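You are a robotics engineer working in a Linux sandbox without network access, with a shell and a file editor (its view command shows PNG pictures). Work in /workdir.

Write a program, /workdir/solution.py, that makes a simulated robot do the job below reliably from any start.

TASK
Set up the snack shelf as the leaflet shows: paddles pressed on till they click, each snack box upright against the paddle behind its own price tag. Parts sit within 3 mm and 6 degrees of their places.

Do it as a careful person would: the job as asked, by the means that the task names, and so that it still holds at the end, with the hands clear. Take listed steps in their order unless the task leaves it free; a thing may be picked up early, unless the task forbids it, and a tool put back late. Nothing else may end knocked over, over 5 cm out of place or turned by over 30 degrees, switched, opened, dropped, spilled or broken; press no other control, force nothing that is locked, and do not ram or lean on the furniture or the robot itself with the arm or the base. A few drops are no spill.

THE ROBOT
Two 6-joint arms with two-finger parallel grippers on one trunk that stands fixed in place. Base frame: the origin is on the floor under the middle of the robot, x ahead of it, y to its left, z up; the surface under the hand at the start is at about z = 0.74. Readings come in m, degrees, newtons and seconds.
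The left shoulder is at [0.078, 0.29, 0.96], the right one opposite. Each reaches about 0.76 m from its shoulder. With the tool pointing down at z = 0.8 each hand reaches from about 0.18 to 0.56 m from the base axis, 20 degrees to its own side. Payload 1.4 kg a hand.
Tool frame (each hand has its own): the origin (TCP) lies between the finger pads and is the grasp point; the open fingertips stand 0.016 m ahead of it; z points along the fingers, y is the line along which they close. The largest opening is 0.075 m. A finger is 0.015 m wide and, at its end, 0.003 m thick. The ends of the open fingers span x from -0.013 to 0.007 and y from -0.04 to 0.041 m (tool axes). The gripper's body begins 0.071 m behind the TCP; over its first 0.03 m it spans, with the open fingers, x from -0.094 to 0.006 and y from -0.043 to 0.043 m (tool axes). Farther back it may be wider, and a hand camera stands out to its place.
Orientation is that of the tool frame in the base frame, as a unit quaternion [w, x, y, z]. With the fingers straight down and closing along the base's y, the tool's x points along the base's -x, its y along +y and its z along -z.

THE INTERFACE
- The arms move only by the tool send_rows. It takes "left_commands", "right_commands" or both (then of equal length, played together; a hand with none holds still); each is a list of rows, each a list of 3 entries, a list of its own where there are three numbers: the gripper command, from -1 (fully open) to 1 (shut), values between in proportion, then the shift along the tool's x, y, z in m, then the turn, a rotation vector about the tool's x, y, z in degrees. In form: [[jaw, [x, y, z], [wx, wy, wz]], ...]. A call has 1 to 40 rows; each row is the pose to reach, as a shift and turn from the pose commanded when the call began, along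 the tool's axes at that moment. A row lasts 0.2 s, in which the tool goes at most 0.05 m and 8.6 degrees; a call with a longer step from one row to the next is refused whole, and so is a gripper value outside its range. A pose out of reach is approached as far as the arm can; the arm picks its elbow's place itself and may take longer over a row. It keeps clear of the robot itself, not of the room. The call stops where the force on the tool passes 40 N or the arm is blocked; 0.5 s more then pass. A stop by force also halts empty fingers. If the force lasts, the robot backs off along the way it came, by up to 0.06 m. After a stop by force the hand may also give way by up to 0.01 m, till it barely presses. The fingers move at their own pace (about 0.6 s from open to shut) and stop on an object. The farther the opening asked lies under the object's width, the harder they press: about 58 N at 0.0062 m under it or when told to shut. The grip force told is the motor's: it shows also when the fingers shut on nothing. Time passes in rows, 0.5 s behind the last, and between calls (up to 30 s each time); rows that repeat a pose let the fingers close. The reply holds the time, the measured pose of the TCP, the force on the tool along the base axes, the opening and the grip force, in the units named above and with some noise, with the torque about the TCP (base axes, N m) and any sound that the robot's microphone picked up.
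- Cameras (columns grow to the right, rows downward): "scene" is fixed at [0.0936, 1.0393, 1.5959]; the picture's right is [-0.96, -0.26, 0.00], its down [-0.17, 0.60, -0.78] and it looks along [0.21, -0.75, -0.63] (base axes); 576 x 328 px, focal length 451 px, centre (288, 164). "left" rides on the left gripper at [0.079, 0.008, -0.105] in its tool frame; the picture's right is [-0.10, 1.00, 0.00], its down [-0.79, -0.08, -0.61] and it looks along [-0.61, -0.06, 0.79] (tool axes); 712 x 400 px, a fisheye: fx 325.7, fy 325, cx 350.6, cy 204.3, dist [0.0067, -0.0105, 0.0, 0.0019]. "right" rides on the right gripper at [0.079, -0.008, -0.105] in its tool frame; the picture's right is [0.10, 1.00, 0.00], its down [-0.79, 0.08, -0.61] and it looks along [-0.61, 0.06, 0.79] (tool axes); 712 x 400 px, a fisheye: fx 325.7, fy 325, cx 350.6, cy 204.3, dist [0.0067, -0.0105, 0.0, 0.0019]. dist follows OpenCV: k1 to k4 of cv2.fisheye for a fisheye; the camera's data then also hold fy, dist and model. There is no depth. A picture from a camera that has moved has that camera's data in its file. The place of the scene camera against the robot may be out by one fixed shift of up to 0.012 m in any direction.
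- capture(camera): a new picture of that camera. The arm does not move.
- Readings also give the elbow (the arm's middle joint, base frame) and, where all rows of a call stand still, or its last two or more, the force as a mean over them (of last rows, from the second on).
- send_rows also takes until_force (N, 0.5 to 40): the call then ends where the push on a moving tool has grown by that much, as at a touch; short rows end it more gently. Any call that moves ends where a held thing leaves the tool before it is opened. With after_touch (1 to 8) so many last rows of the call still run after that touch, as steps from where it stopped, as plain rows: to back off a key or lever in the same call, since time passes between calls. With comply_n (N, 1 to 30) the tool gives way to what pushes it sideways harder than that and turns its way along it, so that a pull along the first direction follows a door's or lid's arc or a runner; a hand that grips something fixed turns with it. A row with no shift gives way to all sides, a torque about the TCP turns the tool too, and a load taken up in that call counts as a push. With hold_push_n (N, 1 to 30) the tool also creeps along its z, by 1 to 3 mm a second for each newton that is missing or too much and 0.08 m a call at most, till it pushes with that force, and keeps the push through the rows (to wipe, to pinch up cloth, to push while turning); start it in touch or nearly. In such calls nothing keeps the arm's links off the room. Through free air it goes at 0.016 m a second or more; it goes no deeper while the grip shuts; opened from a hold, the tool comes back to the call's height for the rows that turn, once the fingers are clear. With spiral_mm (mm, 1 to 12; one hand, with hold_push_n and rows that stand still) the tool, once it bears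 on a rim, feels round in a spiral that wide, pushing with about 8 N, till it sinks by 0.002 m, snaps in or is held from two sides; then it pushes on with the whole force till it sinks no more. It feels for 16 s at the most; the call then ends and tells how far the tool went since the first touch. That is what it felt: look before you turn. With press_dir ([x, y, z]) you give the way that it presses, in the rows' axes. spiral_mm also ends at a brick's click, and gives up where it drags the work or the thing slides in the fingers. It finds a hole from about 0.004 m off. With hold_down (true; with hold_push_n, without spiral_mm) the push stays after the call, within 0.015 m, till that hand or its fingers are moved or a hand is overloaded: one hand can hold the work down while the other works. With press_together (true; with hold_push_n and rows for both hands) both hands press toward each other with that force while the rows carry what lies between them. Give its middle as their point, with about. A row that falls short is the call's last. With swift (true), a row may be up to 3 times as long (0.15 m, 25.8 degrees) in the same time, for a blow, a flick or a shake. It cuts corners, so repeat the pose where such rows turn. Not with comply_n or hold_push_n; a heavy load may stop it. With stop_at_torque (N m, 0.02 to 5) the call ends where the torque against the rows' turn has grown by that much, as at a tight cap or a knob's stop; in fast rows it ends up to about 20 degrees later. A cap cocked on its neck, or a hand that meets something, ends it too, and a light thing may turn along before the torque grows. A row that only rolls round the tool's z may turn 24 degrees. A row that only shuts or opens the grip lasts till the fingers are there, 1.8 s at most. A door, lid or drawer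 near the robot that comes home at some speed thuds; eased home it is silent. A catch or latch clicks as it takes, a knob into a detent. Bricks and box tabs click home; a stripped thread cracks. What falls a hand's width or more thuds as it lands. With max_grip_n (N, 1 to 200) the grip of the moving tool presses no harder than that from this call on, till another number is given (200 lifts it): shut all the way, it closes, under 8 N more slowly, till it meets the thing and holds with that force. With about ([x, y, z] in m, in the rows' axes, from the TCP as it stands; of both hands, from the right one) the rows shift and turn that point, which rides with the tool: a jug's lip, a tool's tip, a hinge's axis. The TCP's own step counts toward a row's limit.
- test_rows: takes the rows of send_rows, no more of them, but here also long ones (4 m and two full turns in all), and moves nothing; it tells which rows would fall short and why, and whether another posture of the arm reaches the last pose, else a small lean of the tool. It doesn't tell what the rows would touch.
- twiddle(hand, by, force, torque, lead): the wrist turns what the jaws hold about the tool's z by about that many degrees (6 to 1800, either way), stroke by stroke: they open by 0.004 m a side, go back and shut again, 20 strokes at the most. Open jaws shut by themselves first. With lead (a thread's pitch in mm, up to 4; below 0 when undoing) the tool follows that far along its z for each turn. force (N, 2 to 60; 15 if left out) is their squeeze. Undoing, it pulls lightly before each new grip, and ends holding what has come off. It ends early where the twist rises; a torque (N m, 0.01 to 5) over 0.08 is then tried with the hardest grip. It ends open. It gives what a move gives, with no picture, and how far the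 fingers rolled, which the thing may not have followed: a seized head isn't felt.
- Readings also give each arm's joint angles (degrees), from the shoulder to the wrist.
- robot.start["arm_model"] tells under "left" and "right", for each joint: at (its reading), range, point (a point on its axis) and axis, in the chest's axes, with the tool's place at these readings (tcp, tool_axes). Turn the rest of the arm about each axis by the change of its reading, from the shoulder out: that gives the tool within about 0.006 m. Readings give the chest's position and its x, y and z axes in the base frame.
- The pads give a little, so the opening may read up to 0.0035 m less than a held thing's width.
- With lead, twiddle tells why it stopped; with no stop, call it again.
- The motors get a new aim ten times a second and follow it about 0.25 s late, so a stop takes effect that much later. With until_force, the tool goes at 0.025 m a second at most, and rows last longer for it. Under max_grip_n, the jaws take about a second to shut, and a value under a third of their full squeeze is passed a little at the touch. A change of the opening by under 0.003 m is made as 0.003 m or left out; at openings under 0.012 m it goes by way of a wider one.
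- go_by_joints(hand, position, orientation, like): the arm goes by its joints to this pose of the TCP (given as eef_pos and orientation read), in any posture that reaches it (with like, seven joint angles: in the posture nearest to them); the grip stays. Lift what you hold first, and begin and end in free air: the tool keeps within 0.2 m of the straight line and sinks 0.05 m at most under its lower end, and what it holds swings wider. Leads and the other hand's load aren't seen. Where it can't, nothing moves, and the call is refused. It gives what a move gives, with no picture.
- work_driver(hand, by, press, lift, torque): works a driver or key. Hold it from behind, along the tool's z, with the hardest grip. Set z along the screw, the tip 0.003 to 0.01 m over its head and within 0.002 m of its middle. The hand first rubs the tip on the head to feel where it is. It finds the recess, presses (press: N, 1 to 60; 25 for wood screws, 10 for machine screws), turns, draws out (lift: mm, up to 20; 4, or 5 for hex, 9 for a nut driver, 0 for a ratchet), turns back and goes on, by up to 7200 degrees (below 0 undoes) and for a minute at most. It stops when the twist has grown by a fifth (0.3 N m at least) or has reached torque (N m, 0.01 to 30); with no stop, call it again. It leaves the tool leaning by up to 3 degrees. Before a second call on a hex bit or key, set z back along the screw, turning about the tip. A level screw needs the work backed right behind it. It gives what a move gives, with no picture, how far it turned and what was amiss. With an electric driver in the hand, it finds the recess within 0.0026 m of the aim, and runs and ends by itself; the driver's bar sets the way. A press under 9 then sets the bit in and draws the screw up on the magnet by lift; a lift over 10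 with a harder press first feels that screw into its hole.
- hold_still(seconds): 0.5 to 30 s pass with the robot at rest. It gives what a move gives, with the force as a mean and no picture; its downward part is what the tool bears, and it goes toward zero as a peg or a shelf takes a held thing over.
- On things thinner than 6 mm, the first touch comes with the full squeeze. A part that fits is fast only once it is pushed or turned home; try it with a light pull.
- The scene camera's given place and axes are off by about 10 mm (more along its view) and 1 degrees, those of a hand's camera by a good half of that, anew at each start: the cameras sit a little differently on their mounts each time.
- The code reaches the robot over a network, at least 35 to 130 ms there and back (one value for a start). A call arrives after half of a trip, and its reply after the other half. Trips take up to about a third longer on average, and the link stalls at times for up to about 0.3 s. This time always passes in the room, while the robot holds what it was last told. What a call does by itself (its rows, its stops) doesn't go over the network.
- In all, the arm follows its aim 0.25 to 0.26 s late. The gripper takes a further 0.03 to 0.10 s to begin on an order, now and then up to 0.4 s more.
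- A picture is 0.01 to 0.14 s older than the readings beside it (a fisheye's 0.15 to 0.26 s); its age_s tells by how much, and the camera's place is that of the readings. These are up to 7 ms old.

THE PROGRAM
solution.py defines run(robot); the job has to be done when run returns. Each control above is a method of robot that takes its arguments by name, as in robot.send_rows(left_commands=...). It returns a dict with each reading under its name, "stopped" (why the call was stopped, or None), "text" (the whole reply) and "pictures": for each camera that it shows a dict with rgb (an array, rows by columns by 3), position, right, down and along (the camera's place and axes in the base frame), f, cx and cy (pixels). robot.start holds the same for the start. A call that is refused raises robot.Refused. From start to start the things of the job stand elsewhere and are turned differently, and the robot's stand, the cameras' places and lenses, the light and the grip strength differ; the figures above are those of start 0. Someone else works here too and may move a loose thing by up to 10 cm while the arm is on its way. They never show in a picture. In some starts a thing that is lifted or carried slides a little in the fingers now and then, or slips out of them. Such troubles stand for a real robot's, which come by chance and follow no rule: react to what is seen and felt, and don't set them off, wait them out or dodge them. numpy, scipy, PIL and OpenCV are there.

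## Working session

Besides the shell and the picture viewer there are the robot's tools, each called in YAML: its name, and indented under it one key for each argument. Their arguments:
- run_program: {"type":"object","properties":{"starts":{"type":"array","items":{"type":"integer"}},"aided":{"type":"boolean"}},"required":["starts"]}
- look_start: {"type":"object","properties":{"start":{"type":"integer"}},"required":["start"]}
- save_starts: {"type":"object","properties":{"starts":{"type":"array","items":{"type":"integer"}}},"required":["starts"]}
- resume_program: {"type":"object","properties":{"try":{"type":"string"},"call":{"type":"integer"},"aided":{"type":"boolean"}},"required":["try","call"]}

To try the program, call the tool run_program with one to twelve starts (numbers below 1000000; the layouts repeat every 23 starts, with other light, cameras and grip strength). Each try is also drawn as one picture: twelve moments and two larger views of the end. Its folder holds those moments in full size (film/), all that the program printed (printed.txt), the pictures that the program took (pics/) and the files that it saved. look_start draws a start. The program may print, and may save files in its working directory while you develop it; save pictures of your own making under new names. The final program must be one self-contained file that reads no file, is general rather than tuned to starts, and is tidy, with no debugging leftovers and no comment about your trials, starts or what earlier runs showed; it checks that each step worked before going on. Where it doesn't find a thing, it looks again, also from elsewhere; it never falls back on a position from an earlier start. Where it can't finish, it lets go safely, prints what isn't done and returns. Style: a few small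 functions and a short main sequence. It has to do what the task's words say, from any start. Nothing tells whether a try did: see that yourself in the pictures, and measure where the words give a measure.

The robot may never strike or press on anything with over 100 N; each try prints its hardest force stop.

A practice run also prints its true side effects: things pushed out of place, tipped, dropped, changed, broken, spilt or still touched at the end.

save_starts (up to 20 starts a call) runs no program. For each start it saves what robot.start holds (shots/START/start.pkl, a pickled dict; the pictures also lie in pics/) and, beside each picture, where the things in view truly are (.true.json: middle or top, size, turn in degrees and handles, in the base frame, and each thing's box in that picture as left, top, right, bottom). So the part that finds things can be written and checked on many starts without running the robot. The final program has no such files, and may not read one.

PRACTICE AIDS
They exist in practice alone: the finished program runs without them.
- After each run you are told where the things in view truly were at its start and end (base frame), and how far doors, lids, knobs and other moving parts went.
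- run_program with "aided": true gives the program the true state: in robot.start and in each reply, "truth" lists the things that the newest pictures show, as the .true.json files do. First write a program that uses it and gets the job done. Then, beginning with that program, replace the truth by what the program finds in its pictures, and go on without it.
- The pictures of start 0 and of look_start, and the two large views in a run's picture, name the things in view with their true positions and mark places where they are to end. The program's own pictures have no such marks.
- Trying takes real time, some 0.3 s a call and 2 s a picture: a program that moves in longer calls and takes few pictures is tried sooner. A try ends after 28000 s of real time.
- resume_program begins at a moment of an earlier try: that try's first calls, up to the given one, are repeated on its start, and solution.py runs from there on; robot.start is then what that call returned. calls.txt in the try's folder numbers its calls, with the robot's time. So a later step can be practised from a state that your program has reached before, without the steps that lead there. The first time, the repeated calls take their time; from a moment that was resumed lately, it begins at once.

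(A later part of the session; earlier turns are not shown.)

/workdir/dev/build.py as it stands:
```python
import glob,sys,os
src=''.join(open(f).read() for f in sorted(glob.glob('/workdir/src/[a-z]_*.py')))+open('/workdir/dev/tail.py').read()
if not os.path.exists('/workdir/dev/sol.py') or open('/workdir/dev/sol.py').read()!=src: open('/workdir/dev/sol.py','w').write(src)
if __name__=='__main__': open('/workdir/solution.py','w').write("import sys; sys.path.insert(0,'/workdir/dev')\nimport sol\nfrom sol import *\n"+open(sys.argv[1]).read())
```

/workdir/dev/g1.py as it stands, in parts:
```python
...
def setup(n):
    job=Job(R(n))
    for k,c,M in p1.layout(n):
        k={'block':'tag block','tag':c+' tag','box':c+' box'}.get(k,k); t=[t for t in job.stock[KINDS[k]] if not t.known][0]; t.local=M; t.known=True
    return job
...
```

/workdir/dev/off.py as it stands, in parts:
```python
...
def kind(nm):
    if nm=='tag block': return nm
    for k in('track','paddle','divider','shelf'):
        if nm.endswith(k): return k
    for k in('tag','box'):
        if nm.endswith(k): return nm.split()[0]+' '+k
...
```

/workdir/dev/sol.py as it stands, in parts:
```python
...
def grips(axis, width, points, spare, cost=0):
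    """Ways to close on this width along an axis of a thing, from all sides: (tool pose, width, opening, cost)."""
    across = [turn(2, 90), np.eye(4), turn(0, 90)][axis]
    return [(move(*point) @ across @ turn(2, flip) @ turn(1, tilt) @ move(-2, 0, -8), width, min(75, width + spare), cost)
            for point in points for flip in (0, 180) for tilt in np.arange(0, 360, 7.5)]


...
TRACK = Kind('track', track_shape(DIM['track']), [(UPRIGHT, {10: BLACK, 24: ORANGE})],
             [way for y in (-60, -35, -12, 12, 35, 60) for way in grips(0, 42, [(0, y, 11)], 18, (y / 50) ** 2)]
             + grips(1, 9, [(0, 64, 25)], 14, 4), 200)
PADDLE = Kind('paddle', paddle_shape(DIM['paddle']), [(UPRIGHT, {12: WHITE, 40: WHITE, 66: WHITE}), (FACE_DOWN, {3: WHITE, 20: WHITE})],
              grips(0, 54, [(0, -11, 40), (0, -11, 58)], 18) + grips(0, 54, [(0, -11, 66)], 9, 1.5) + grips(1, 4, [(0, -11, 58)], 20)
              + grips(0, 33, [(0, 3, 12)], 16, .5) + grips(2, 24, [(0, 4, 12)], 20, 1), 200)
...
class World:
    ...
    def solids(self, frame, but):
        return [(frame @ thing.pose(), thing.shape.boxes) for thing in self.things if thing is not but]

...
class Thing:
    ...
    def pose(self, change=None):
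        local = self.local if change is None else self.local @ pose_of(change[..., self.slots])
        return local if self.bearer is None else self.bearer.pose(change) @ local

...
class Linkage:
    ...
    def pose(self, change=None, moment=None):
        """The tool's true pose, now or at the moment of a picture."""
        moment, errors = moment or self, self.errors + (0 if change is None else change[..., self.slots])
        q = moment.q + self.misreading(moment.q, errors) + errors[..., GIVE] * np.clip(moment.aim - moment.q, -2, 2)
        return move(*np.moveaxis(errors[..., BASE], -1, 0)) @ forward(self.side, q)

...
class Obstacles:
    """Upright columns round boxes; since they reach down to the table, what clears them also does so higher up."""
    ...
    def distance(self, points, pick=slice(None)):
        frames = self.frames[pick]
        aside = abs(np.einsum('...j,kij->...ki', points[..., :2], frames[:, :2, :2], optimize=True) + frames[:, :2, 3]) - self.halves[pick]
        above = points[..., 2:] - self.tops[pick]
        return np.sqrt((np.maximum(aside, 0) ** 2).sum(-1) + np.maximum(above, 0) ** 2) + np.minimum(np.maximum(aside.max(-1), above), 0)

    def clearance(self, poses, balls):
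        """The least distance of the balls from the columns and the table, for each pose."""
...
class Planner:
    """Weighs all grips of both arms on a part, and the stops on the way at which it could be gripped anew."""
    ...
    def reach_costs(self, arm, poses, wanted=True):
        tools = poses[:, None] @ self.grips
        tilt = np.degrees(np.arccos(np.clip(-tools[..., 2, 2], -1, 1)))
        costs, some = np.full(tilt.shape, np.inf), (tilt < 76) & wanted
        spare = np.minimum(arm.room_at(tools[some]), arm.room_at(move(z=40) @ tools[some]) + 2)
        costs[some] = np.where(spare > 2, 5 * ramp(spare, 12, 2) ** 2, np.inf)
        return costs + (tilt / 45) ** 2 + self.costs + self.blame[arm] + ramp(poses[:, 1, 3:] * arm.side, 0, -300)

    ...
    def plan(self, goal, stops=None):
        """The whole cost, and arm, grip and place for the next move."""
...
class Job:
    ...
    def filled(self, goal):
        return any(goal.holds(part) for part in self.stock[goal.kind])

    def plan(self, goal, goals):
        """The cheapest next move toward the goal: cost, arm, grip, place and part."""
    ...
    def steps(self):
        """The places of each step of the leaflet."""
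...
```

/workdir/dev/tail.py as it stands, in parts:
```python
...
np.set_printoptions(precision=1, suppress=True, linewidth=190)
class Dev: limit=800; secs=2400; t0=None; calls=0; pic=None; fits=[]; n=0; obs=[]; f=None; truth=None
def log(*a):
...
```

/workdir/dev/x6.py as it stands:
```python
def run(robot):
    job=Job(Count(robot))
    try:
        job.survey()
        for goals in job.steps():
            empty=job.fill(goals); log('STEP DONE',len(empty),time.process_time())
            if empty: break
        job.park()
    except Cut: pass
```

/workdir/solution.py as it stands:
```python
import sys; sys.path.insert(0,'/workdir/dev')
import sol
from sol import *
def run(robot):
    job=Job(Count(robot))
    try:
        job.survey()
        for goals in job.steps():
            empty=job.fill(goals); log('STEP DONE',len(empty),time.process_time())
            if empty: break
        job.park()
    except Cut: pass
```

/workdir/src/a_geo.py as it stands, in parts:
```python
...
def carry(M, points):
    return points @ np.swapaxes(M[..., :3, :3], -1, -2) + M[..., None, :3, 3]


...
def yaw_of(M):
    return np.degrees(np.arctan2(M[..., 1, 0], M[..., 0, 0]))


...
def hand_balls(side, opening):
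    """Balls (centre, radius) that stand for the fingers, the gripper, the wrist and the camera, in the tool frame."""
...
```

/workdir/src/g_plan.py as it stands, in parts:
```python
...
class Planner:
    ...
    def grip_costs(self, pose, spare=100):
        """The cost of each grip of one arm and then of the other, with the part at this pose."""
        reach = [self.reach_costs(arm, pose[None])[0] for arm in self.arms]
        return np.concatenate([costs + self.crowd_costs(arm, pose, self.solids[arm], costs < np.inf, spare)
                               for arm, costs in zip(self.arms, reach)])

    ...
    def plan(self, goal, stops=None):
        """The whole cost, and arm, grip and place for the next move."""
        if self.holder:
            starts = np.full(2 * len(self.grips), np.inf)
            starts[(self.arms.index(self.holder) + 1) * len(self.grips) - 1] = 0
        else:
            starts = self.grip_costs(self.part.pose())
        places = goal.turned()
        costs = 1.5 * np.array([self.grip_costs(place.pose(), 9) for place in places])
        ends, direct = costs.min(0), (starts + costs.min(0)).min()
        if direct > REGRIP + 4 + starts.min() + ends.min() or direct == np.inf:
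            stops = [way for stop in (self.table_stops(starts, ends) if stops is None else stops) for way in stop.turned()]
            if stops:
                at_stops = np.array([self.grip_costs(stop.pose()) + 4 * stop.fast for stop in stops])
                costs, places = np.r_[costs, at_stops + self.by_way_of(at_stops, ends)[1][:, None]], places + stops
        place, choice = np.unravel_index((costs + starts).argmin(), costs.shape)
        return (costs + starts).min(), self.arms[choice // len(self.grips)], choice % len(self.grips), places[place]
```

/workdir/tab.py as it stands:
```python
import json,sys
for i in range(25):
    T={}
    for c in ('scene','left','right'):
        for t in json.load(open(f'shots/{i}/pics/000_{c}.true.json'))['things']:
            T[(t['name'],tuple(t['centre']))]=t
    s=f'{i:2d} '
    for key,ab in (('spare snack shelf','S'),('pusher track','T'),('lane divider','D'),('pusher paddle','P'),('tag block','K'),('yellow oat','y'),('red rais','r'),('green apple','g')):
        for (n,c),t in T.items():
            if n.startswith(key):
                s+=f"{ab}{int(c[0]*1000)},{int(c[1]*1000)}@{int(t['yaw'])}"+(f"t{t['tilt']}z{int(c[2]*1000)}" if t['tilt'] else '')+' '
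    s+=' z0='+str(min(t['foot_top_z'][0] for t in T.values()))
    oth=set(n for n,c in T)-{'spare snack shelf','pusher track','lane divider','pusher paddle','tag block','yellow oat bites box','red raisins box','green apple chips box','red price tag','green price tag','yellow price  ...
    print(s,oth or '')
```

```bash
cd /workdir; python3 tab.py | cut -c1-260 | sed -n '1,30p'; cat > /tmp/t.py <<'E'
from g1 import *
job=setup(9); goals=job.steps()[0]
for g in goals:
    part=job.stock[TRACK][0]; P=Planner(job.arms,part,[])
    print('goal',g.pose()[:3,3])
    for arm in job.arms:
        r=P.reach_costs(arm,g.pose()[None])[0]; ok=r<np.inf
        if not ok.any(): print(arm.name,'none'); continue
        ob=Obstacles(P.solids[arm]+[(g.pose(),part.shape.boxes)])
        op=np.minimum(P.openings,P.widths+9)
        idx=np.flatnonzero(ok); cl=np.array([ob.clearance((g.pose()@P.grips[i])[None],hand_balls(arm.side,op[i]))[0] for i in idx])
        for j in np.argsort(-cl)[:4]:
            i=idx[j]; T=g.pose()@P.grips[i]; b=hand_balls(arm.side,op[i]); d=ob.distance(carry(T,b[:,:3])); k=np.unravel_index((d-b[:,3:]).argmin(),d.shape)
            print(arm.name,P.widths[i],round(r[i],1),round(cl[j],1),'tilt',round(np.degrees(np.arccos(-T[2,2]))),b[k[0]],k[1],ob.tops[k[1]])
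E
dev/py /tmp/t.py
```

```text
 0 S463,4@-90 T387,244@104 T246,70@154 T606,259@48 D496,-168@-85 D500,-212@-85 P675,-221@33t90z753 P589,-316@-72 P409,-291@-98 K279,-228@-106 y336,411@-74 r465,372@-108 g404,-392@-63  z0=0.74 
 1 S520,57@-89 T312,310@159 T540,285@-105 T597,404@-104 D485,-143@-76 D495,-186@-76 P670,-322@-59 P467,-309@-102 P533,-304@-85 K366,-275@-74 y447,505@-98 r554,520@153 g331,-382@-155  z0=0.74 
 2 S495,-3@-90 T346,206@84 T578,316@-2 T255,366@-172 D372,-193@-75 D383,-236@-75 P700,-305@-104 P609,-283@-74 P447,-422@-110t90z753 K405,-315@-90 y450,317@-81 r421,416@-55 g270,-388@-68  z0=0.74 
 3 S529,-57@-94 T331,62@-131 T641,200@-27 T521,210@3 D492,-234@-91 D491,-278@-91 P669,-333@-83 P535,-344@-97 P543,-454@-84 K345,-354@-53 y439,408@-69 r449,304@-106 g460,-436@-115  z0=0.74 
 4 S490,-90@-87 T483,136@-67 T642,-99@175 T297,214@176 D517,-278@-88 D518,-322@-88 P743,-378@-61 P537,-385@-66 P504,-499@-64 K399,-417@-82 y490,246@88 r631,208@-122 g389,-511@9  z0=0.74 
 5 S418,-92@-172 T234,196@137 T643,325@13 T603,149@139 D492,-236@-88 D493,-280@-88 P655,-312@-103 P536,-398@-67 P449,-448@-88 K325,-340@-95 y459,265@131 r469,424@82 g352,-427@-89  z0=0.74 
 6 S518,-10@-86 T335,-59@164 T289,193@-55 T508,220@-127 D488,-236@-118 D467,-275@-118 P699,-398@-57 P602,-318@-77 P590,-494@-117 K440,-374@-81 y363,383@-79 r498,348@-178 g429,-472@-111  z0=0.74 
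 7 S461,107@-96 T347,353@112 T581,358@82 T565,481@101 D508,-87@-77 D518,-130@-77 P676,-269@137t90z753 P589,-224@-73 P543,-360@143t90z753 K474,-224@-84 y357,539@-82 r527,568@-5 g341,-278@-123  z0=0.74 
 8 S471,-111@-95 T278,-102@174 T502,119@75 T435,218@-74 D520,-299@-84 D525,-343@-84 P660,-442@-68t90z753 P551,-420@-59 P494,-446@-88 K351,-371@-80 y428,352@-118 r517,341@-107 g452,-527@-159  z0=0.74 
 9 S493,-131@5 T318,46@-88 T581,242@-172 T311,209@7 D457,-279@-101 D448,-322@-101 P637,-305@37t90z753 P541,-402@1t90z753 P529,-505@-109 K448,-406@-95 y448,293@-80 r507,328@-90 g428,-542@-60  z0=0.74 
10 S425,123@-92 T399,372@120 T289,624@67 T219,344@176 D497,-52@-86 D501,-96@-86 P685,-188@177t90z753 P552,-214@-100 P449,-309@-130 K378,-201@-105 y341,498@-93 r424,481@173 g363,-323@-67  z0=0.74 
11 S462,-104@173 T584,65@86 T356,178@13 T724,248@111 D597,-252@-91 D597,-296@-91 P641,-453@-111 P561,-420@-62 P420,-528@-92 K336,-378@-79 y435,306@22 r507,328@-90 g483,-397@-78  z0=0.74 
12 S508,-134@14 T573,89@-85 T557,186@-106 T459,418@76 D458,-298@-87 D461,-342@-87 P637,-388@14t90z753 P483,-430@-105 P522,-505@-77 y412,276@-83 r483,299@8 g421,-524@41  z0=0.74 {'divider rack'}
13 S494,-62@-84 T521,173@86 T332,21@170 T653,278@-175 D457,-256@-93 D455,-300@-93 P600,-322@-88 P596,-392@-92 P564,-473@-53 K455,-365@-90 y341,393@-54 r396,273@-97 g479,-493@-78  z0=0.74 
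14 S493,94@-89 T424,316@118 T619,362@-29 T377,445@-80 D444,-89@-96 D439,-133@-96 P620,-172@-91 P566,-227@-72 P653,-287@-105 K445,-227@-90 y378,560@-56 r476,593@-23 g353,-320@-119  z0=0.74 
15 S524,43@-86 T545,244@-75 T327,144@12 T304,361@-79 D483,-150@-81 D490,-194@-81 P785,-196@-61 P660,-251@99t90z753 P628,-338@-62 K455,-265@-90 y405,491@-113 r614,432@-71 g371,-356@-42  z0=0.74 
16 S550,13@-74 T305,147@-15 T471,246@-76 T476,352@-94 D408,-190@-98 D402,-234@-98 P623,-348@-124 P553,-273@-111 P573,-434@-118 K449,-325@-93 y353,336@-96 r608,384@-91 g447,-465@56  z0=0.74 
17 S539,-48@-92 T519,142@85 T487,216@-90 T273,178@29 D451,-231@-82 D457,-274@-82 P640,-438@-130t90z753 P617,-347@-93 P454,-493@-89 K416,-361@-87 y527,292@-118 r643,389@94 g311,-430@60  z0=0.74 
18 S524,143@-71 T288,158@-171 T419,378@-121 T559,510@-11 D593,-58@-99 D587,-102@-99 P633,-207@88t90z753 P517,-196@-107 P549,-333@-94t90z753 K342,-141@-89 y313,492@-4 r467,519@-109 g385,-338@147  z0=0.74 
19 S441,-41@-92 T587,-98@7 T264,-66@-157 T352,171@64 D350,-223@-96 D346,-267@-96 P613,-414@45t90z753 P566,-305@-126 P509,-456@-89 y465,281@-120 r549,306@-55 g394,-463@-80  z0=0.74 {'divider rack'}
20 S477,54@-100 T409,243@-91 T420,307@-93 T274,499@-32 D378,-142@-95 D374,-186@-95 P630,-263@-70 P571,-196@-87 P528,-380@-161t90z753 K415,-270@-84 y418,390@-115 r472,505@-63 g314,-295@-115  z0=0.74 
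21 S477,5@-92 T491,203@-105 T259,212@159 T435,324@-95 D385,-190@-93 D382,-233@-93 P629,-326@117t90z753 P454,-306@-95 P503,-433@-135t90z753 y392,464@162 r573,415@-57 g339,-434@-134  z0=0.74 {'divider rack'}
22 S470,48@-89 T280,312@-2 T239,-18@-47 T295,540@-25 D519,-145@-86 D523,-189@-86 P594,-273@72t90z753 P498,-260@-108 P560,-379@-104 K402,-269@-95 y427,383@-78 r460,529@167 g420,-410@-66  z0=0.74 
23 S463,4@-90 T387,244@104 T246,70@154 T606,259@48 D496,-168@-85 D500,-212@-85 P675,-221@33t90z753 P589,-316@-72 P409,-291@-98 K278,-228@-106 y336,411@-74 r465,371@-108 g404,-392@-63  z0=0.74 
24 S520,57@-89 T312,310@159 T540,285@-105 T597,404@-104 D485,-143@-76 D495,-186@-76 P670,-322@-59 P467,-309@-102 P533,-304@-85 K366,-275@-74 y447,505@-98 r554,520@153 g331,-382@-155  z0=0.74 
goal [ 402.9 -133.9   12.5]
left 42 2.0 4.5 tilt 15 [-4.  25.5 13.   0. ] 35 26.0
left 42 1.0 4.5 tilt 15 [ 7.  25.5 13.   0. ] 35 26.0
left 42 2.3 4.5 tilt 8 [ -4.  -25.5  13.    0. ] 35 26.0
left 42 0.8 4.5 tilt 23 [ 7.  25.5 13.   0. ] 0 12.5
right 42 1.5 4.5 tilt 8 [ 7.  25.5 13.   0. ] 35 26.0
right 42 1.7 4.5 tilt 15 [ 7.  25.5 13.   0. ] 35 26.0
right 42 0.6 4.5 tilt 15 [ 7.  25.5 13.   0. ] 35 26.0
right 42 0.5 4.5 tilt 0 [ 7.  25.5 13.   0. ] 35 26.0
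goal [ 492.6 -126.    12.5]
left 42 2.4 4.2 tilt 30 [ 7.  25.5 13.   0. ] 0 12.5
left 42 1.8 4.0 tilt 52 [ 7.  25.5 13.   0. ] 0 12.5
left 42 1.2 4.0 tilt 38 [ 7.  25.5 13.   0. ] 0 12.5
left 42 1.6 4.0 tilt 38 [ 7.  25.5 13.   0. ] 0 12.5
right 42 0.5 4.5 tilt 8 [ 7.  25.5 13.   0. ] 35 26.0
right 42 1.6 4.5 tilt 15 [  2.  -25.5  13.    0. ] 35 26.0
right 42 1.6 4.5 tilt 15 [ -4.  -25.5  13.    0. ] 35 26.0
right 42 1.5 4.5 tilt 8 [  2.  -25.5  13.    0. ] 35 26.0
goal [ 582.2 -118.2   12.5]
left 42 4.4 -0.8 tilt 52 [  7.   35.7 -20.2   0. ] 2 70.0
left 42 6.1 -5.4 tilt 60 [ -6. -31. -70.  13.] 2 70.0
left 42 3.0 -5.4 tilt 60 [ -6. -10. -70.  13.] 2 70.0
left 42 3.6 -5.4 tilt 60 [  7.   35.7 -20.2   0. ] 2 70.0
right 9 9.1 -0.2 tilt 23 [  7.   22.5 -29.    0. ] 2 70.0
right 9 5.4 -1.9 tilt 52 [  7.   22.5 -29.    0. ] 2 70.0
right 9 4.7 -1.9 tilt 38 [  7.   22.5 -29.    0. ] 2 70.0
right 9 5.0 -1.9 tilt 45 [  7.   22.5 -29.    0. ] 2 70.0
```

```bash
cd /workdir; sed -i 's/self.grip_costs(place.pose(), 9)/self.grip_costs(place.pose(), 5)/' src/g_plan.py; dev/py build.py x6.py; cat > /tmp/t.py <<'E'
from g1 import *
for n in 7,9,12,15,18,19:
  job=setup(n)
  for t,g in zip(job.stock[TRACK],job.steps()[0]): t.bearer=g.bearer; t.local=g.local
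  for part in job.stock[PADDLE]:
    P=Planner(job.arms,part,[]); c=P.grip_costs(part.pose()); N=len(P.grips)
    if part.pose()[2,2]>.9 and c.min()<5: continue
    print(n,part.pose()[:3,3],[( 'LR'[i//N],P.widths[i%N],round(c[i],1),round(np.degrees(np.arccos(-(part.pose()@P.grips[i%N])[2,2])))) for i in np.argsort(c)[:4] if c[i]<np.inf])
    if c.min()==np.inf:
        arm=job.arms[1]; r=P.reach_costs(arm,part.pose()[None])[0]; idx=np.flatnonzero(r<np.inf)
        ob=Obstacles(P.solids[arm]+[(part.pose(),part.shape.boxes)])
        cl=np.array([ob.clearance((part.pose()@P.grips[i])[None],hand_balls(arm.side,P.openings[i]))[0] for i in idx])
        for j in np.argsort(-cl)[:4]:
            i=idx[j]; T=part.pose()@P.grips[i]; b=hand_balls(arm.side,P.openings[i]); pts=carry(T,b[:,:3]); d=ob.distance(pts); k=np.unravel_index((d-b[:,3:]).argmin(),d.shape)
            print('   ',P.widths[i],round(r[i],1),round(cl[j],1),'tilt',round(np.degrees(np.arccos(-T[2,2]))),b[k[0]],k[1],ob.tops[k[1]],round(pts[:,2].min(),1))
E
dev/py /tmp/t.py
```

```text
7 [ 650.4 -296.4   13. ] [('R', np.int64(33), np.float64(2.0), 45), ('R', np.int64(33), np.float64(2.3), 38), ('R', np.int64(33), np.float64(2.3), 52)]
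7 [ 520.4 -389.9   13. ] [('R', np.int64(33), np.float64(0.5), 0), ('R', np.int64(33), np.float64(0.5), 8), ('R', np.int64(33), np.float64(0.7), 15), ('R', np.int64(33), np.float64(0.9), 23)]
9 [ 614.4 -275.1   13. ] [('R', np.int64(33), np.float64(1.4), 30), ('R', np.int64(24), np.float64(1.4), 30), ('R', np.int64(33), np.float64(1.6), 38), ('R', np.int64(24), np.float64(1.7), 38)]
9 [ 540.3 -364.5   13. ] [('R', np.int64(33), np.float64(0.5), 0), ('R', np.int64(33), np.float64(0.5), 8), ('R', np.int64(33), np.float64(0.7), 15), ('R', np.int64(33), np.float64(0.9), 23)]
12 [ 627.9 -351.6   13. ] [('R', np.int64(24), np.float64(1.6), 30), ('R', np.int64(24), np.float64(4.7), 22)]
15 [ 785. -196.    0.] []
    54 4.9 -4.1 tilt 68 [  85.   -8. -114.   18.] 30 26.0 36.0
    54 4.3 -7.6 tilt 75 [  85.   -8. -114.   18.] 30 26.0 17.4
    54 3.5 -8.1 tilt 68 [  85.   -8. -114.   18.] 30 26.0 28.0
    54 3.8 -12.3 tilt 68 [  85.   -8. -114.   18.] 29 4.300000000000006 10.0
15 [ 623.  -256.9   13. ] [('R', np.int64(33), np.float64(1.3), 30), ('R', np.int64(33), np.float64(1.6), 38), ('R', np.int64(33), np.float64(3.6), 23)]
18 [ 595.5 -205.7   13. ] [('R', np.int64(33), np.float64(0.9), 23), ('R', np.int64(33), np.float64(1.3), 30)]
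18 [ 586.4 -335.6   13. ] [('R', np.int64(33), np.float64(0.7), 15), ('R', np.int64(33), np.float64(0.9), 22), ('R', np.int64(24), np.float64(1.6), 8), ('R', np.int64(24), np.float64(1.6), 8)]
19 [ 586.5 -387.5   13. ] [('R', np.int64(33), np.float64(0.9), 23), ('R', np.int64(33), np.float64(1.3), 30), ('R', np.int64(24), np.float64(1.4), 22), ('R', np.int64(33), np.float64(1.6), 38)]
```

```bash
cd /workdir; cat > /tmp/t.py <<'E'
from g1 import *
job=setup(7)
for t,g in zip(job.stock[TRACK],job.steps()[0]): t.bearer=g.bearer; t.local=g.local
goals=job.steps()[1]
for part in job.stock[PADDLE]:
  for goal in goals:
    t0=time.time(); P=Planner(job.arms,part,[]); r=P.plan(goal); N=len(P.grips)
    e=P.grip_costs(goal.pose(),5)
    print(part.pose()[:3,3],goal.pose()[:3,3],round(r[0],1),r[3].pose()[:3,3],round(yaw_of(r[3].pose())),round(r[3].pose()[2,2]),[( 'LR'[i//N],int(P.widths[i%N]),round(float(e[i]),1)) for i in np.argsort(e)[:3]],round(time.time()-t0))
E
dev/py /tmp/t.py
```

```text
[ 650.4 -296.4   13. ] [536.3 189.6  26. ] 27.1 [280.    2.5  13. ] 180 0 [('L', 54, 3.3), ('L', 54, 3.3), ('L', 54, 3.4)] 2
[ 650.4 -296.4   13. ] [526.9 100.1  26. ] 27.3 [280.    2.5  13. ] 180 0 [('L', 54, 3.4), ('L', 54, 3.4), ('L', 54, 3.5)] 2
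[ 650.4 -296.4   13. ] [517.5  10.6  26. ] 27.7 [280.    2.5  13. ] 180 0 [('L', 54, 3.5), ('L', 54, 3.5), ('L', 54, 3.7)] 2
[ 589. -224.    0.] [536.3 189.6  26. ] 12.3 [320. -40.   0.] -60 1 [('L', 54, 3.3), ('L', 54, 3.3), ('L', 54, 3.4)] 2
[ 589. -224.    0.] [526.9 100.1  26. ] 8.5 [526.9 100.1  26. ] -96 1 [('L', 54, 3.4), ('L', 54, 3.4), ('L', 54, 3.5)] 0
[ 589. -224.    0.] [517.5  10.6  26. ] 6.0 [517.5  10.6  26. ] -96 1 [('L', 54, 3.5), ('L', 54, 3.5), ('L', 54, 3.7)] 0
[ 520.4 -389.9   13. ] [536.3 189.6  26. ] 24.1 [ 560.  -397.5   13. ] 180 0 [('L', 54, 3.3), ('L', 54, 3.3), ('L', 54, 3.4)] 2
[ 520.4 -389.9   13. ] [526.9 100.1  26. ] 24.4 [ 378.8 -367.5   13. ] -30 0 [('L', 54, 3.4), ('L', 54, 3.4), ('L', 54, 3.5)] 2
[ 520.4 -389.9   13. ] [517.5  10.6  26. ] 24.7 [298.8   7.5  13. ] -150 0 [('L', 54, 3.5), ('L', 54, 3.5), ('L', 54, 3.7)] 2
```

```bash
cd /workdir; cat > /tmp/t.py <<'E'
from g1 import *
job=setup(7)
for t,g in zip(job.stock[TRACK],job.steps()[0]): t.bearer=g.bearer; t.local=g.local
goals=job.steps()[1]
for _ in goals:
    empty=[g for g in goals if not job.filled(g)]
    plans=[job.plan(g,goals) for g in empty]; print([round(p[0],1) for p in plans]); i=np.argmax([np.nan_to_num(p[0],posinf=0) for p in plans]); goal=empty[i]
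    for leg in range(4):
        cc,*pl=job.plan(goal,goals)
        if cc==np.inf:
            P=Planner(job.arms,pl[-1],[]); e=P.grip_costs(goal.pose(),5); s=P.grip_costs(pl[-1].pose()); N=len(P.grips)
            print('INF',[( 'LR'[i//N],int(P.widths[i%N]),round(float(e[i]),1)) for i in np.argsort(e)[:3]],s.min()); break
        a,j,pl,t=pl; print(round(cc,1),a.name,t.kind.widths[j],t.pose()[:3,3],'->',pl.pose()[:3,3],round(yaw_of(pl.pose()))); t.bearer=pl.bearer; t.local=pl.local@pl.turn; t.latched=True
        if job.filled(goal): break
E
dev/py /tmp/t.py
```

```text
[np.float64(12.3), np.float64(8.5), np.float64(6.0)]
12.3 right 54 [ 589. -224.    0.] -> [320. -40.   0.] -60
5.1 left 54 [320. -40.   0.] -> [536.3 189.6  26. ] -96
[np.float64(24.3), np.float64(24.7)]
24.7 right 33 [ 520.4 -389.9   13. ] -> [ 560.  -397.5   13. ] 180
16.7 right 33 [ 560.  -397.5   13. ] -> [280.   0.   0.] -150
5.5 left 54 [280.   0.   0.] -> [517.5  10.6  26. ] -96
[np.float64(27.7)]
27.7 right 24 [ 650.4 -296.4   13. ] -> [ 397.5 -160.    13. ] -90
16.3 right 33 [ 397.5 -160.    13. ] -> [280.   0.   0.] -150
5.1 left 54 [280.   0.   0.] -> [526.9 100.1  26. ] -96
```

```bash
cd /workdir; sed -i 's/limit=800; secs=2400/limit=1000; secs=3000/' dev/tail.py; dev/py build.py x6.py; cat sm lg
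```

```text
#!/usr/bin/env python3
"""compact story of runs: sm RUNGLOB"""
import sys,glob,re
for d in sorted(sum([glob.glob(f'/workdir/runs/{a}' if '_' in a else f'/workdir/runs/{a}_*') for a in sys.argv[1:]],[])):
    out=[]; n=0
    for l in open(d+'/log.txt'):
        m=re.match(r'\[(\d+)\] +(.*)',l)
        if not m: continue
        n,t=int(m[1]),m[2]
        if t.startswith('PLAN'):
            p=re.match(r'PLAN (.*?) ([\d.]+) (left|right) (\S+) to (.*)',t); w=p[1].split()
            nm=w[0][:2] if len(w)==1 else w[0][0]+w[1][0].upper()
            out.append(f'{n}>' if p[4]=='False' else f'| {n}:{nm}{p[3][0].upper()}{p[4]}'+(f'({float(p[2]):.0f})' if float(p[2])>12 else ''))
        elif t.startswith('seen'): out[-1]+='s'
        elif t.startswith('hover'): out[-1]+='h'
        elif t.startswith('MISSING'): out.append(f'!!{n}:'+t)
        elif t.startswith('LOOK'): out.append(f'LOOK{n}')
        elif t.startswith('STOCK') and 'MISSING' in t: out.append('-'+t[6:-8])
        elif t.startswith('STEP'): out.append('\n   ' if t.split()[2]=='0' else f'UNDONE{t.split()[2]}')
        elif t.startswith('CUT'): out.append('CUT')
        elif t.startswith('text'):
            if 'snap' in t or 'click' in t: out[-1:]=[''.join(out[-1:])+'*']
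            elif 'out of reach' in t: out.append(f'<{n} reach>')
            else: out.append(f'<{n} {t[5:70]}>')
        elif t.startswith('EVENT'): out.append(f'<{n} {t[6:]}>')
    print(d.split('/')[-1],' '.join(out),f'end{n}')
#!/bin/bash
# lg RUN [from] [to] [exclude]
d=$(ls -d /workdir/runs/$1* | head -1)
awk -v a=${2:-0} -v b=${3:-99999} '{n=substr($1,2)+0; if(n>=a&&n<=b) print}' $d/log.txt | grep -v '^\[[0-9]*\]     [a-z]* *[a-z]* *\[' | grep -Ev "${4:-CHECKP}" | sed 's/array(//g; s/, \[\])//; s/  */ /g' | cut -c1-200
```

run_program:
  starts: [1,13,0,6]
  aided: true

```text
start 1: the program ran to its end; ended at 827 s after 441 calls; force stops 0; side effects: none; picture: runs/030_start1/film.png
truly, at the start (base frame, m): spare snack shelf middle [0.52, 0.057, 0.775], turned -89.0 degrees; lane divider middle [0.485, -0.143, 0.775], turned -76.0 degrees; lane divider middle [0.495, -0.186, 0.775], turned -76.0 degrees; pusher track middle [0.312, 0.31, 0.755], turned 159.0 degrees; yellow price tag middle [0.401, -0.265, 0.761], turned -74.0 degrees; yellow oat bites box middle [0.447, 0.505, 0.787], turned -98.0 degrees; pusher track middle [0.54, 0.285, 0.755], turned -105.0 degrees; red price tag middle [0.332, -0.285, 0.761], turned -74.0 degrees; red raisins box middle [0.554, 0.52, 0.787], turned 153.0 degrees; pusher track middle [0.597, 0.404, 0.755], turned -104.0 degrees; green price tag middle [0.366, -0.275, 0.761], turned -74.0 degrees; green apple chips box middle [0.331, -0.382, 0.787], turned -155.0 degrees; pusher paddle middle [0.67, -0.322, 0.777], turned -59.0 degrees; pusher paddle middle [0.467, -0.309, 0.777], turned -102.0 degrees; pusher paddle middle [0.533, -0.304, 0.777], turned -85.0 degrees; tag block middle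 [0.366, -0.275, 0.747], turned -74.0 degrees
truly, at the end (base frame, m): spare snack shelf middle [0.52, 0.057, 0.775], turned -89.0 degrees; lane divider middle [0.525, 0.102, 0.783], turned -89.0 degrees; lane divider middle [0.526, 0.012, 0.783], turned -89.0 degrees; pusher track middle [0.524, 0.147, 0.767], turned -89.0 degrees; yellow price tag middle [0.431, 0.145, 0.775], turned -90.0 degrees; yellow oat bites box middle [0.554, 0.146, 0.813], turned -89.0 degrees; pusher track middle [0.525, 0.057, 0.767], turned -89.0 degrees; red price tag middle [0.432, 0.055, 0.775], turned -89.0 degrees; red raisins box middle [0.555, 0.057, 0.813], turned 91.0 degrees; pusher track middle [0.526, -0.034, 0.767], turned -90.0 degrees; green price tag middle [0.433, -0.035, 0.775], turned -89.0 degrees; green apple chips box middle [0.551, -0.033, 0.813], turned -90.0 degrees; pusher paddle middle [0.587, -0.034, 0.804], turned -90.0 degrees; tag block middle [0.374, -0.274, 0.747], turned -75.0 degrees

start 13: the program ran to its end; ended at 1934 s after 887 calls; force stops 0; side effects: none; picture: runs/030_start13/film.png
truly, at the start (base frame, m): spare snack shelf middle [0.494, -0.062, 0.775], turned -84.0 degrees; lane divider middle [0.457, -0.256, 0.775], turned -93.0 degrees; lane divider middle [0.455, -0.3, 0.775], turned -93.0 degrees; pusher track middle [0.521, 0.173, 0.755], turned 86.0 degrees; yellow price tag middle [0.491, -0.365, 0.761], turned -90.0 degrees; yellow oat bites box middle [0.341, 0.393, 0.787], turned -54.0 degrees; pusher track middle [0.332, 0.021, 0.755], turned 170.0 degrees; red price tag middle [0.419, -0.365, 0.761], turned -90.0 degrees; red raisins box middle [0.396, 0.273, 0.787], turned -97.0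 degrees; pusher track middle [0.653, 0.278, 0.755], turned -175.0 degrees; green price tag middle [0.455, -0.365, 0.761], turned -90.0 degrees; green apple chips box middle [0.479, -0.493, 0.787], turned -78.0 degrees; pusher paddle middle [0.6, -0.322, 0.777], turned -88.0 degrees; pusher paddle middle [0.596, -0.392, 0.777], turned -92.0 degrees; pusher paddle middle [0.564, -0.473, 0.777], turned -53.0 degrees; tag block middle [0.455, -0.365, 0.747], turned -90.0 degrees
truly, at the end (base frame, m): spare snack shelf middle [0.495, -0.061, 0.775], turned -84.0 degrees; lane divider middle [0.496, -0.016, 0.783], turned -84.0 degrees; lane divider middle [0.505, -0.106, 0.783], turned -84.0 degrees; pusher track middle [0.509, -0.15, 0.767], turned -85.0 degrees; yellow price tag middle [0.399, 0.019, 0.775], turned -84.0 degrees; yellow oat bites box middle [0.521, 0.031, 0.813], turned -84.0 degrees; pusher track middle [0.5, -0.061, 0.767], turned -85.0 degrees; red price tag middle [0.409, -0.071, 0.775], turned -85.0 degrees; red raisins box middle [0.529, -0.058, 0.813], turned -85.0 degrees; pusher track middle [0.492, 0.029, 0.767], turned -85.0 degrees; green price tag middle [0.417, -0.16, 0.775], turned -85.0 degrees; green apple chips box middle [0.538, -0.145, 0.813], turned -85.0 degrees; pusher paddle middle [0.57, -0.145, 0.804], turned -85.0 degrees; divider rack middle [0.456, -0.278, 0.75], turned -3.0 degrees; snack shelf leaflet middle [0.763, -0.113, 0.873], turned -89.0 degrees; tag block middle [0.459, -0.365, 0.747], turned -90.0 degrees

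start 0: the program ran to its end; ended at 1241 s after 632 calls; force stops 1, the hardest at 40 N; side effects: none; picture: runs/030_start0/film.png
truly, at the start (base frame, m): spare snack shelf middle [0.463, 0.004, 0.775], turned -90.0 degrees; lane divider middle [0.496, -0.168, 0.775], turned -85.0 degrees; lane divider middle [0.5, -0.212, 0.775], turned -85.0 degrees; pusher track middle [0.387, 0.244, 0.755], turned 104.0 degrees; yellow price tag middle [0.313, -0.238, 0.761], turned -106.0 degrees; yellow oat bites box middle [0.336, 0.411, 0.787], turned -74.0 degrees; pusher track middle [0.246, 0.07, 0.755], turned 154.0 degrees; red price tag middle [0.244, -0.218, 0.761], turned -106.0 degrees; red raisins box middle [0.465, 0.372, 0.787], turned -108.0 degrees; pusher track middle [0.606, 0.259, 0.755], turned 48.0 degrees; green price tag middle [0.279, -0.228, 0.761], turned -106.0 degrees; green apple chips box middle [0.404, -0.392, 0.787], turned -63.0 degrees; pusher paddle middle [0.675, -0.221, 0.753], turned 33.0 degrees; pusher paddle middle [0.589, -0.316, 0.777], turned -72.0 degrees; pusher paddle middle [0.409, -0.291, 0.777], turned -98.0 degrees; tag block middle [0.279, -0.228, 0.747], turned -106.0 degrees
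truly, at the end (base frame, m): spare snack shelf middle [0.464, 0.004, 0.775], turned -90.0 degrees; lane divider middle [0.47, -0.04, 0.783], turned -90.0 degrees; lane divider middle [0.469, 0.05, 0.783], turned -90.0 degrees; pusher track middle [0.469, 0.004, 0.767], turned -90.0 degrees; yellow price tag middle [0.376, 0.093, 0.775], turned -90.0 degrees; yellow oat bites box middle [0.499, 0.092, 0.813], turned -89.0 degrees; pusher track middle [0.47, -0.086, 0.767], turned -90.0 degrees; red price tag middle [0.376, 0.003, 0.775], turned -90.0 degrees; red raisins box middle [0.499, 0.004, 0.813], turned -90.0 degrees; pusher track middle [0.469, 0.095, 0.767], turned -90.0 degrees; green price tag middle [0.377, -0.086, 0.775], turned -90.0 degrees; green apple chips box middle [0.499, -0.085, 0.813], turned -90.0 degrees; pusher paddle middle [0.531, -0.086, 0.804], turned -90.0 degrees; tag block middle [0.283, -0.229, 0.747], turned -108.0 degrees; divider rack middle [0.498, -0.19, 0.75], turned 5.0 degrees

start 6: the program ran to its end; ended at 993 s after 542 calls; force stops 0; side effects: none; picture: runs/030_start6/film.png
truly, at the start (base frame, m): spare snack shelf middle [0.518, -0.01, 0.775], turned -86.0 degrees; lane divider middle [0.488, -0.236, 0.775], turned -118.0 degrees; lane divider middle [0.467, -0.275, 0.775], turned -118.0 degrees; pusher track middle [0.335, -0.059, 0.755], turned 164.0 degrees; yellow price tag middle [0.476, -0.368, 0.761], turned -81.0 degrees; yellow oat bites box middle [0.363, 0.383, 0.787], turned -79.0 degrees; pusher track middle [0.289, 0.193, 0.755], turned -55.0 degrees; red price tag middle [0.405, -0.38, 0.761], turned -81.0 degrees; red raisins box middle [0.498, 0.348, 0.787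], turned -178.0 degrees; pusher track middle [0.508, 0.22, 0.755], turned -127.0 degrees; green price tag middle [0.44, -0.374, 0.761], turned -81.0 degrees; green apple chips box middle [0.429, -0.472, 0.787], turned -111.0 degrees; pusher paddle middle [0.699, -0.398, 0.777], turned -57.0 degrees; pusher paddle middle [0.602, -0.318, 0.777], turned -77.0 degrees; pusher paddle middle [0.59, -0.494, 0.777], turned -117.0 degrees; tag block middle [0.44, -0.374, 0.747], turned -81.0 degrees
truly, at the end (base frame, m): spare snack shelf middle [0.518, -0.01, 0.775], turned -86.0 degrees; lane divider middle [0.526, -0.055, 0.783], turned -86.0 degrees; lane divider middle [0.52, 0.036, 0.783], turned -86.0 degrees; pusher track middle [0.518, 0.081, 0.767], turned -86.0 degrees; yellow price tag middle [0.425, 0.074, 0.775], turned -86.0 degrees; yellow oat bites box middle [0.547, 0.082, 0.813], turned -86.0 degrees; pusher track middle [0.529, -0.1, 0.767], turned -86.0 degrees; red price tag middle [0.431, -0.016, 0.775], turned -86.0 degrees; red raisins box middle [0.551, -0.006, 0.813], turned -87.0 degrees; pusher track middle [0.523, -0.01, 0.767], turned -87.0 degrees; green price tag middle [0.437, -0.106, 0.775], turned -86.0 degrees; green apple chips box middle [0.559, -0.097, 0.813], turned -87.0 degrees; pusher paddle middle [0.59, -0.096, 0.804], turned -86.0 degrees; tag block middle [0.44, -0.373, 0.747], turned -81.0 degrees; divider rack middle [0.478, -0.254, 0.75], turned -28.0 degrees
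```

```bash
cd /workdir; ./sm 030
```

```text
030_start0 | 44:trL42 <48 reach>h <51 reach>h <54 reach>h <57 reach>h <60 reach> | 63:trL42h 71> <72 stopped in row 5 (left hand): the held thing left the tool; the c> !!74:MISSING track LOOK74 | 89:trL42hh <97 reach> | 100:trL42h 108>s | 118:trL42(12)hh 128>s | 139:trR42hhhh 154>ssss 202>ss <225 stopped in row 3 (right hand): the force on the tool passed its l> | 227:trL42hhhh 242>s | 257:trL42(13)hh 267>s | 277:trL42h 285>s 
    | 298:paR54h 307>s* | 323:paR54h 331>s* | 346:paR24(31)hhhh 360>s | 370:paR33(17)hh 380>s | 390:paR54h 398>s* 
    | 413:diR3hh 423>s | 436:diR3hh 446>s 
    | 459:rTR4(12)h 467>s | 478:yTR50h 486>s | 498:gTR50h 506>s 
    | 517:rBL66h 526>ssss 558>ssss | 589:gBR66h 598>s | 611:yBL66h 620>s 
    end632
030_start1 | 44:trL42h 53>s | 66:trL42h 74>s | 86:trL42hh 96>s 
    | 108:paR4(14)hh 119>s | 129:paL54h 138>s* | 150:paR54h 159>s* | 173:paR54hh 183>s* 
    | 196:diR3h 204>s | 218:diR3h 226>s 
    | 240:yTR50h 248>s | 260:rTR50hhh 272>s | 283:gTR50h 291>s 
    | 302:gBR66hh 312>ssss 343>ss | 362:rBL66h 371>ssss 403>s | 413:yBL66h 421>ss 
    end441
030_start13 | 44:trL42(12)h 53>s | 63:trR42hh 74>s | 84:trL42h 93>s | 105:trL9(23)hhhh 119>s | 129:trL42h 137>s 
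    | 148:paR54h 157>s* | 171:paR54h 179>s* | 192:paR54hh 202>s* 
    | 216:diR3h 224>ssss 268>ssss 312>ssss 356>ssss 403>ssss 451>ssss 496>s | 511:diR3hh 521>ssss 571>ssss 616>sss 644>ssss 692>s 
    | 704:yTR50h 712>s | 724:gTR50h 732>s | 743:rTR50hh 753>s 
    | 765:rBL66hhh 778>s | 791:rBR66h 800>ssss | 832:yBL66h 841>ss | 859:gBR66h 868>ss CUT end887
030_start6 | 44:trR42h 52>s | 63:trL42hh 74>s | 85:trL42hh 95>s 
    | 108:paR54hh 119>s* | 134:paR54(12)h 142>s* | 156:paR54hh 166>s* 
    | 183:diR3h 191>s | 206:diR3hh 216>s 
    | 229:yTR50hh 239>s | 251:rTR50h 259>s | 270:gTR50h 278>s 
    | 291:rBL66h 300>ssss 330>ss 348>ssss 378>ssss 409>s | 419:rBR66h 428>s | 440:gBR66hh 450>sss | 477:gBR66h 485>ssss | 518:yBL66hh 529>s 
    end542
```

View /workdir/runs/030_start1/film.png

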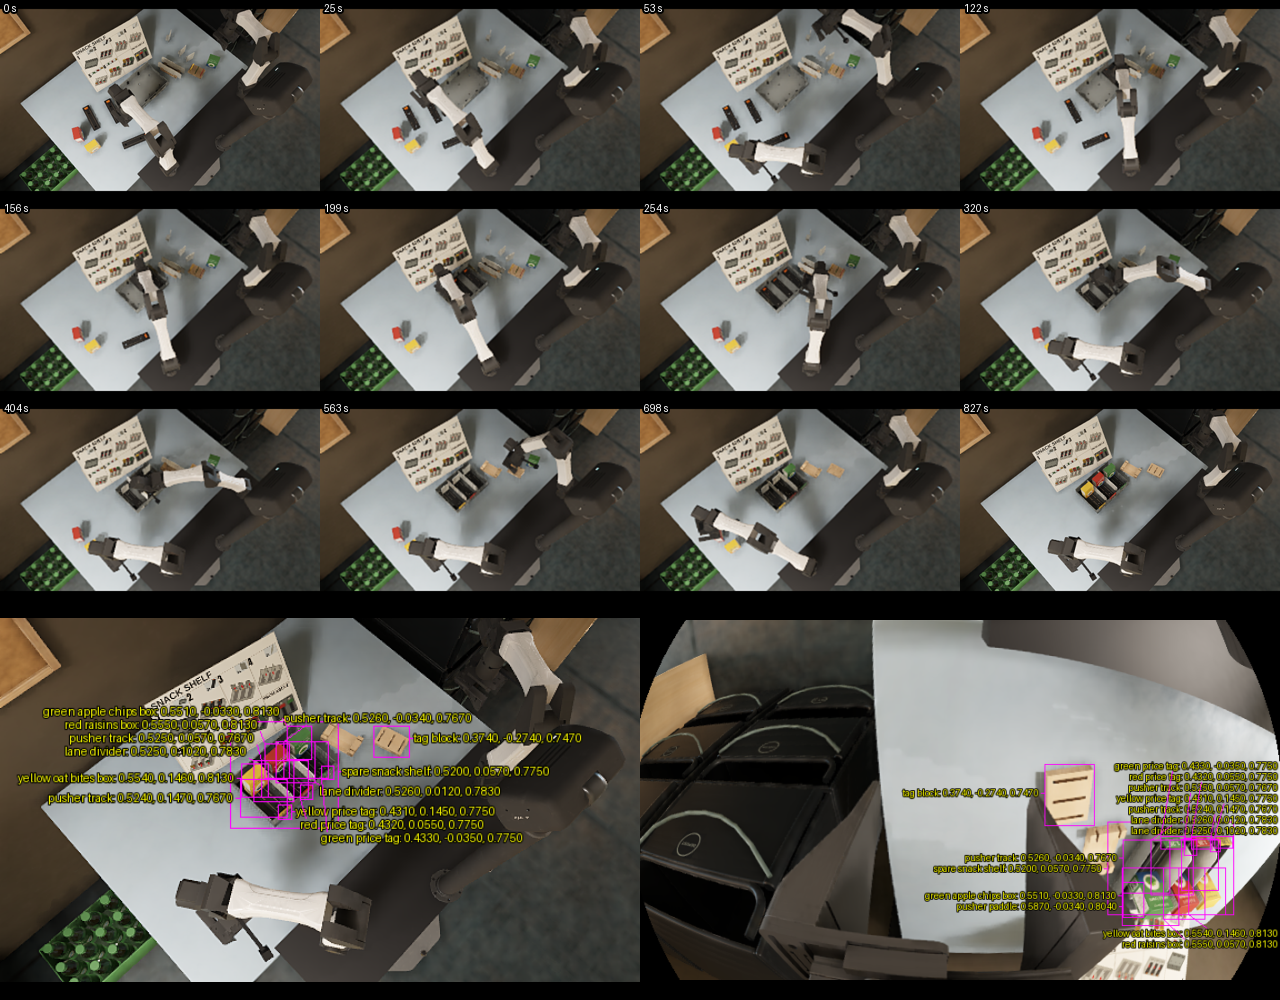

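```bash
cd /workdir
ls runs/030_start1 | grep -v '^[oc][0-9]' ; ./lg 030_start1 300 365 "CHECKP|moved|fit"
```

```text
calls.pkl
calls.txt
film
film.png
log.txt
obs.pkl
pics
printed.txt
solution.py
start.pkl
[302] true green tag [ 1 -6 0 0 0]
[302] released [-0.5 0.2 -0.1 -0.1 -0.1 0. ]
[302] STEP DONE 0 70.39
[302] PLAN green box 7.8 right 66 to [554.4 -26.6 25.9]
[304] true green box [-3 -3 -1 -1 0]
[306] true green box [-3 -3 -1 -1 0]
[306] hover miss [ 2.4 -2.3 2.8 0.6 0.6 -0.1]
[308] true green box [-3 -3 -1 -1 0]
[308] hover miss [ 3.2 -0.4 2.3 0.5 0.4 -0.4]
[310] grip [-3. 1.2 -1.2 -0.5 -0.4 0.3] 65.1 10.0
[312] true green box [-3 -3 -1 0 0] slip 3.3
[312] PLAN green box 6.4 right False to [554.5 -26.5 25.9]
[314] true green box [-1 -6 0 0 0] slip 3.3
[316] true green box [-1 -6 1 -1 0] slip 3.3
[317] above [-0.7 -0.3 0. 0.1 -0.2 -0.1]
[318] sunk 0 [-1.8 -1.3 -0.7 -0.2 -0. -0.7] -0.61
[319] true green box [-2 -6 0 0 0] slip 3.3
[319] seen [-1.2 -2. -0.3 -0.4 -0.1 -0.6] [ 2.7 -0.2]
[322] true green box [-2 -6 0 -1 0] slip 3.3
[324] true green box [-2 -6 0 0 0] slip 3.3
[325] sunk 0 [-2.6 2.2 0.1 0.5 0.3 -0.6] 0.4
[326] true green box [-1 -6 0 0 0] slip 3.3
[326] seen [-2.7 1.9 0.1 0.4 0.4 -0.6] [3.6 0.4]
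[329] true green box [-1 -6 0 -1 0] slip 3.3
[331] true green box [-2 -6 0 -1 0] slip 3.4
[332] above [ 0.4 -1.8 2.8 -0.6 -0.2 -0. ]
[333] above [-0.7 -0.9 1.5 -0.2 0.1 -0.1]
[334] sunk 0 [-1.5 -1.1 0. -0.4 -0. -0.7] 0.15
[335] true green box [-1 -6 0 0 0] slip 3.3
[335] seen [-1.2 -1.1 -0.1 -0.4 -0. -0.7] [2. 0.1]
[338] true green box [ 0 -6 0 -1 0] slip 3.3
[340] true green box [-1 -6 1 0 1] slip 3.3
[341] sunk 0 [-5.2 -0.7 -0.1 0.1 0.5 -0.2] 0.19
[342] true green box [-1 -5 0 -1 0] slip 3.4
[342] seen [-4.7 -1. 0.1 -0.1 0.5 -0.2] [4.9 0.4]
[343] PLAN green box 13.9 right False to [553.2 -27.4 25.9]
[345] true green box [-1 -6 0 -1 0] slip 3.4
[347] true green box [-2 -6 0 0 0] slip 3.4
[348] above [-0.8 -1.3 1.2 0.2 -0.3 -0.3]
[349] above [-0.1 -0. 0.9 -0.1 -0. 0.1]
[350] sunk 0 [-2.1 0.4 0.2 0.1 0.4 -0.7] 0.46
[351] true green box [-1 -6 0 0 -1] slip 3.4
[351] seen [-2. 0.1 0.3 0.1 0.3 -0.7] [2.3 0.5]
[354] true green box [-1 -6 0 -1 0] slip 3.4
[356] true green box [-1 -6 0 -1 0] slip 3.4
[357] sunk 0 [-0.6 0.8 0.1 0.3 -0. -0.7] 0.23
[358] true green box [ 0 -6 0 0 0] slip 3.4
[358] seen [ 0.1 0.7 0.3 0.2 -0.1 -0.7] [1.1 0.4]
[362] true green box [ 0 -5 0 0 0]
[362] released [ 0. 1.7 -0. -0. -0. -0.6]
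[362] PLAN red box 7.1 left 66 to [551. 62.3 25.8]
[365] true red box [ 4 -7 -1 0 0]
```

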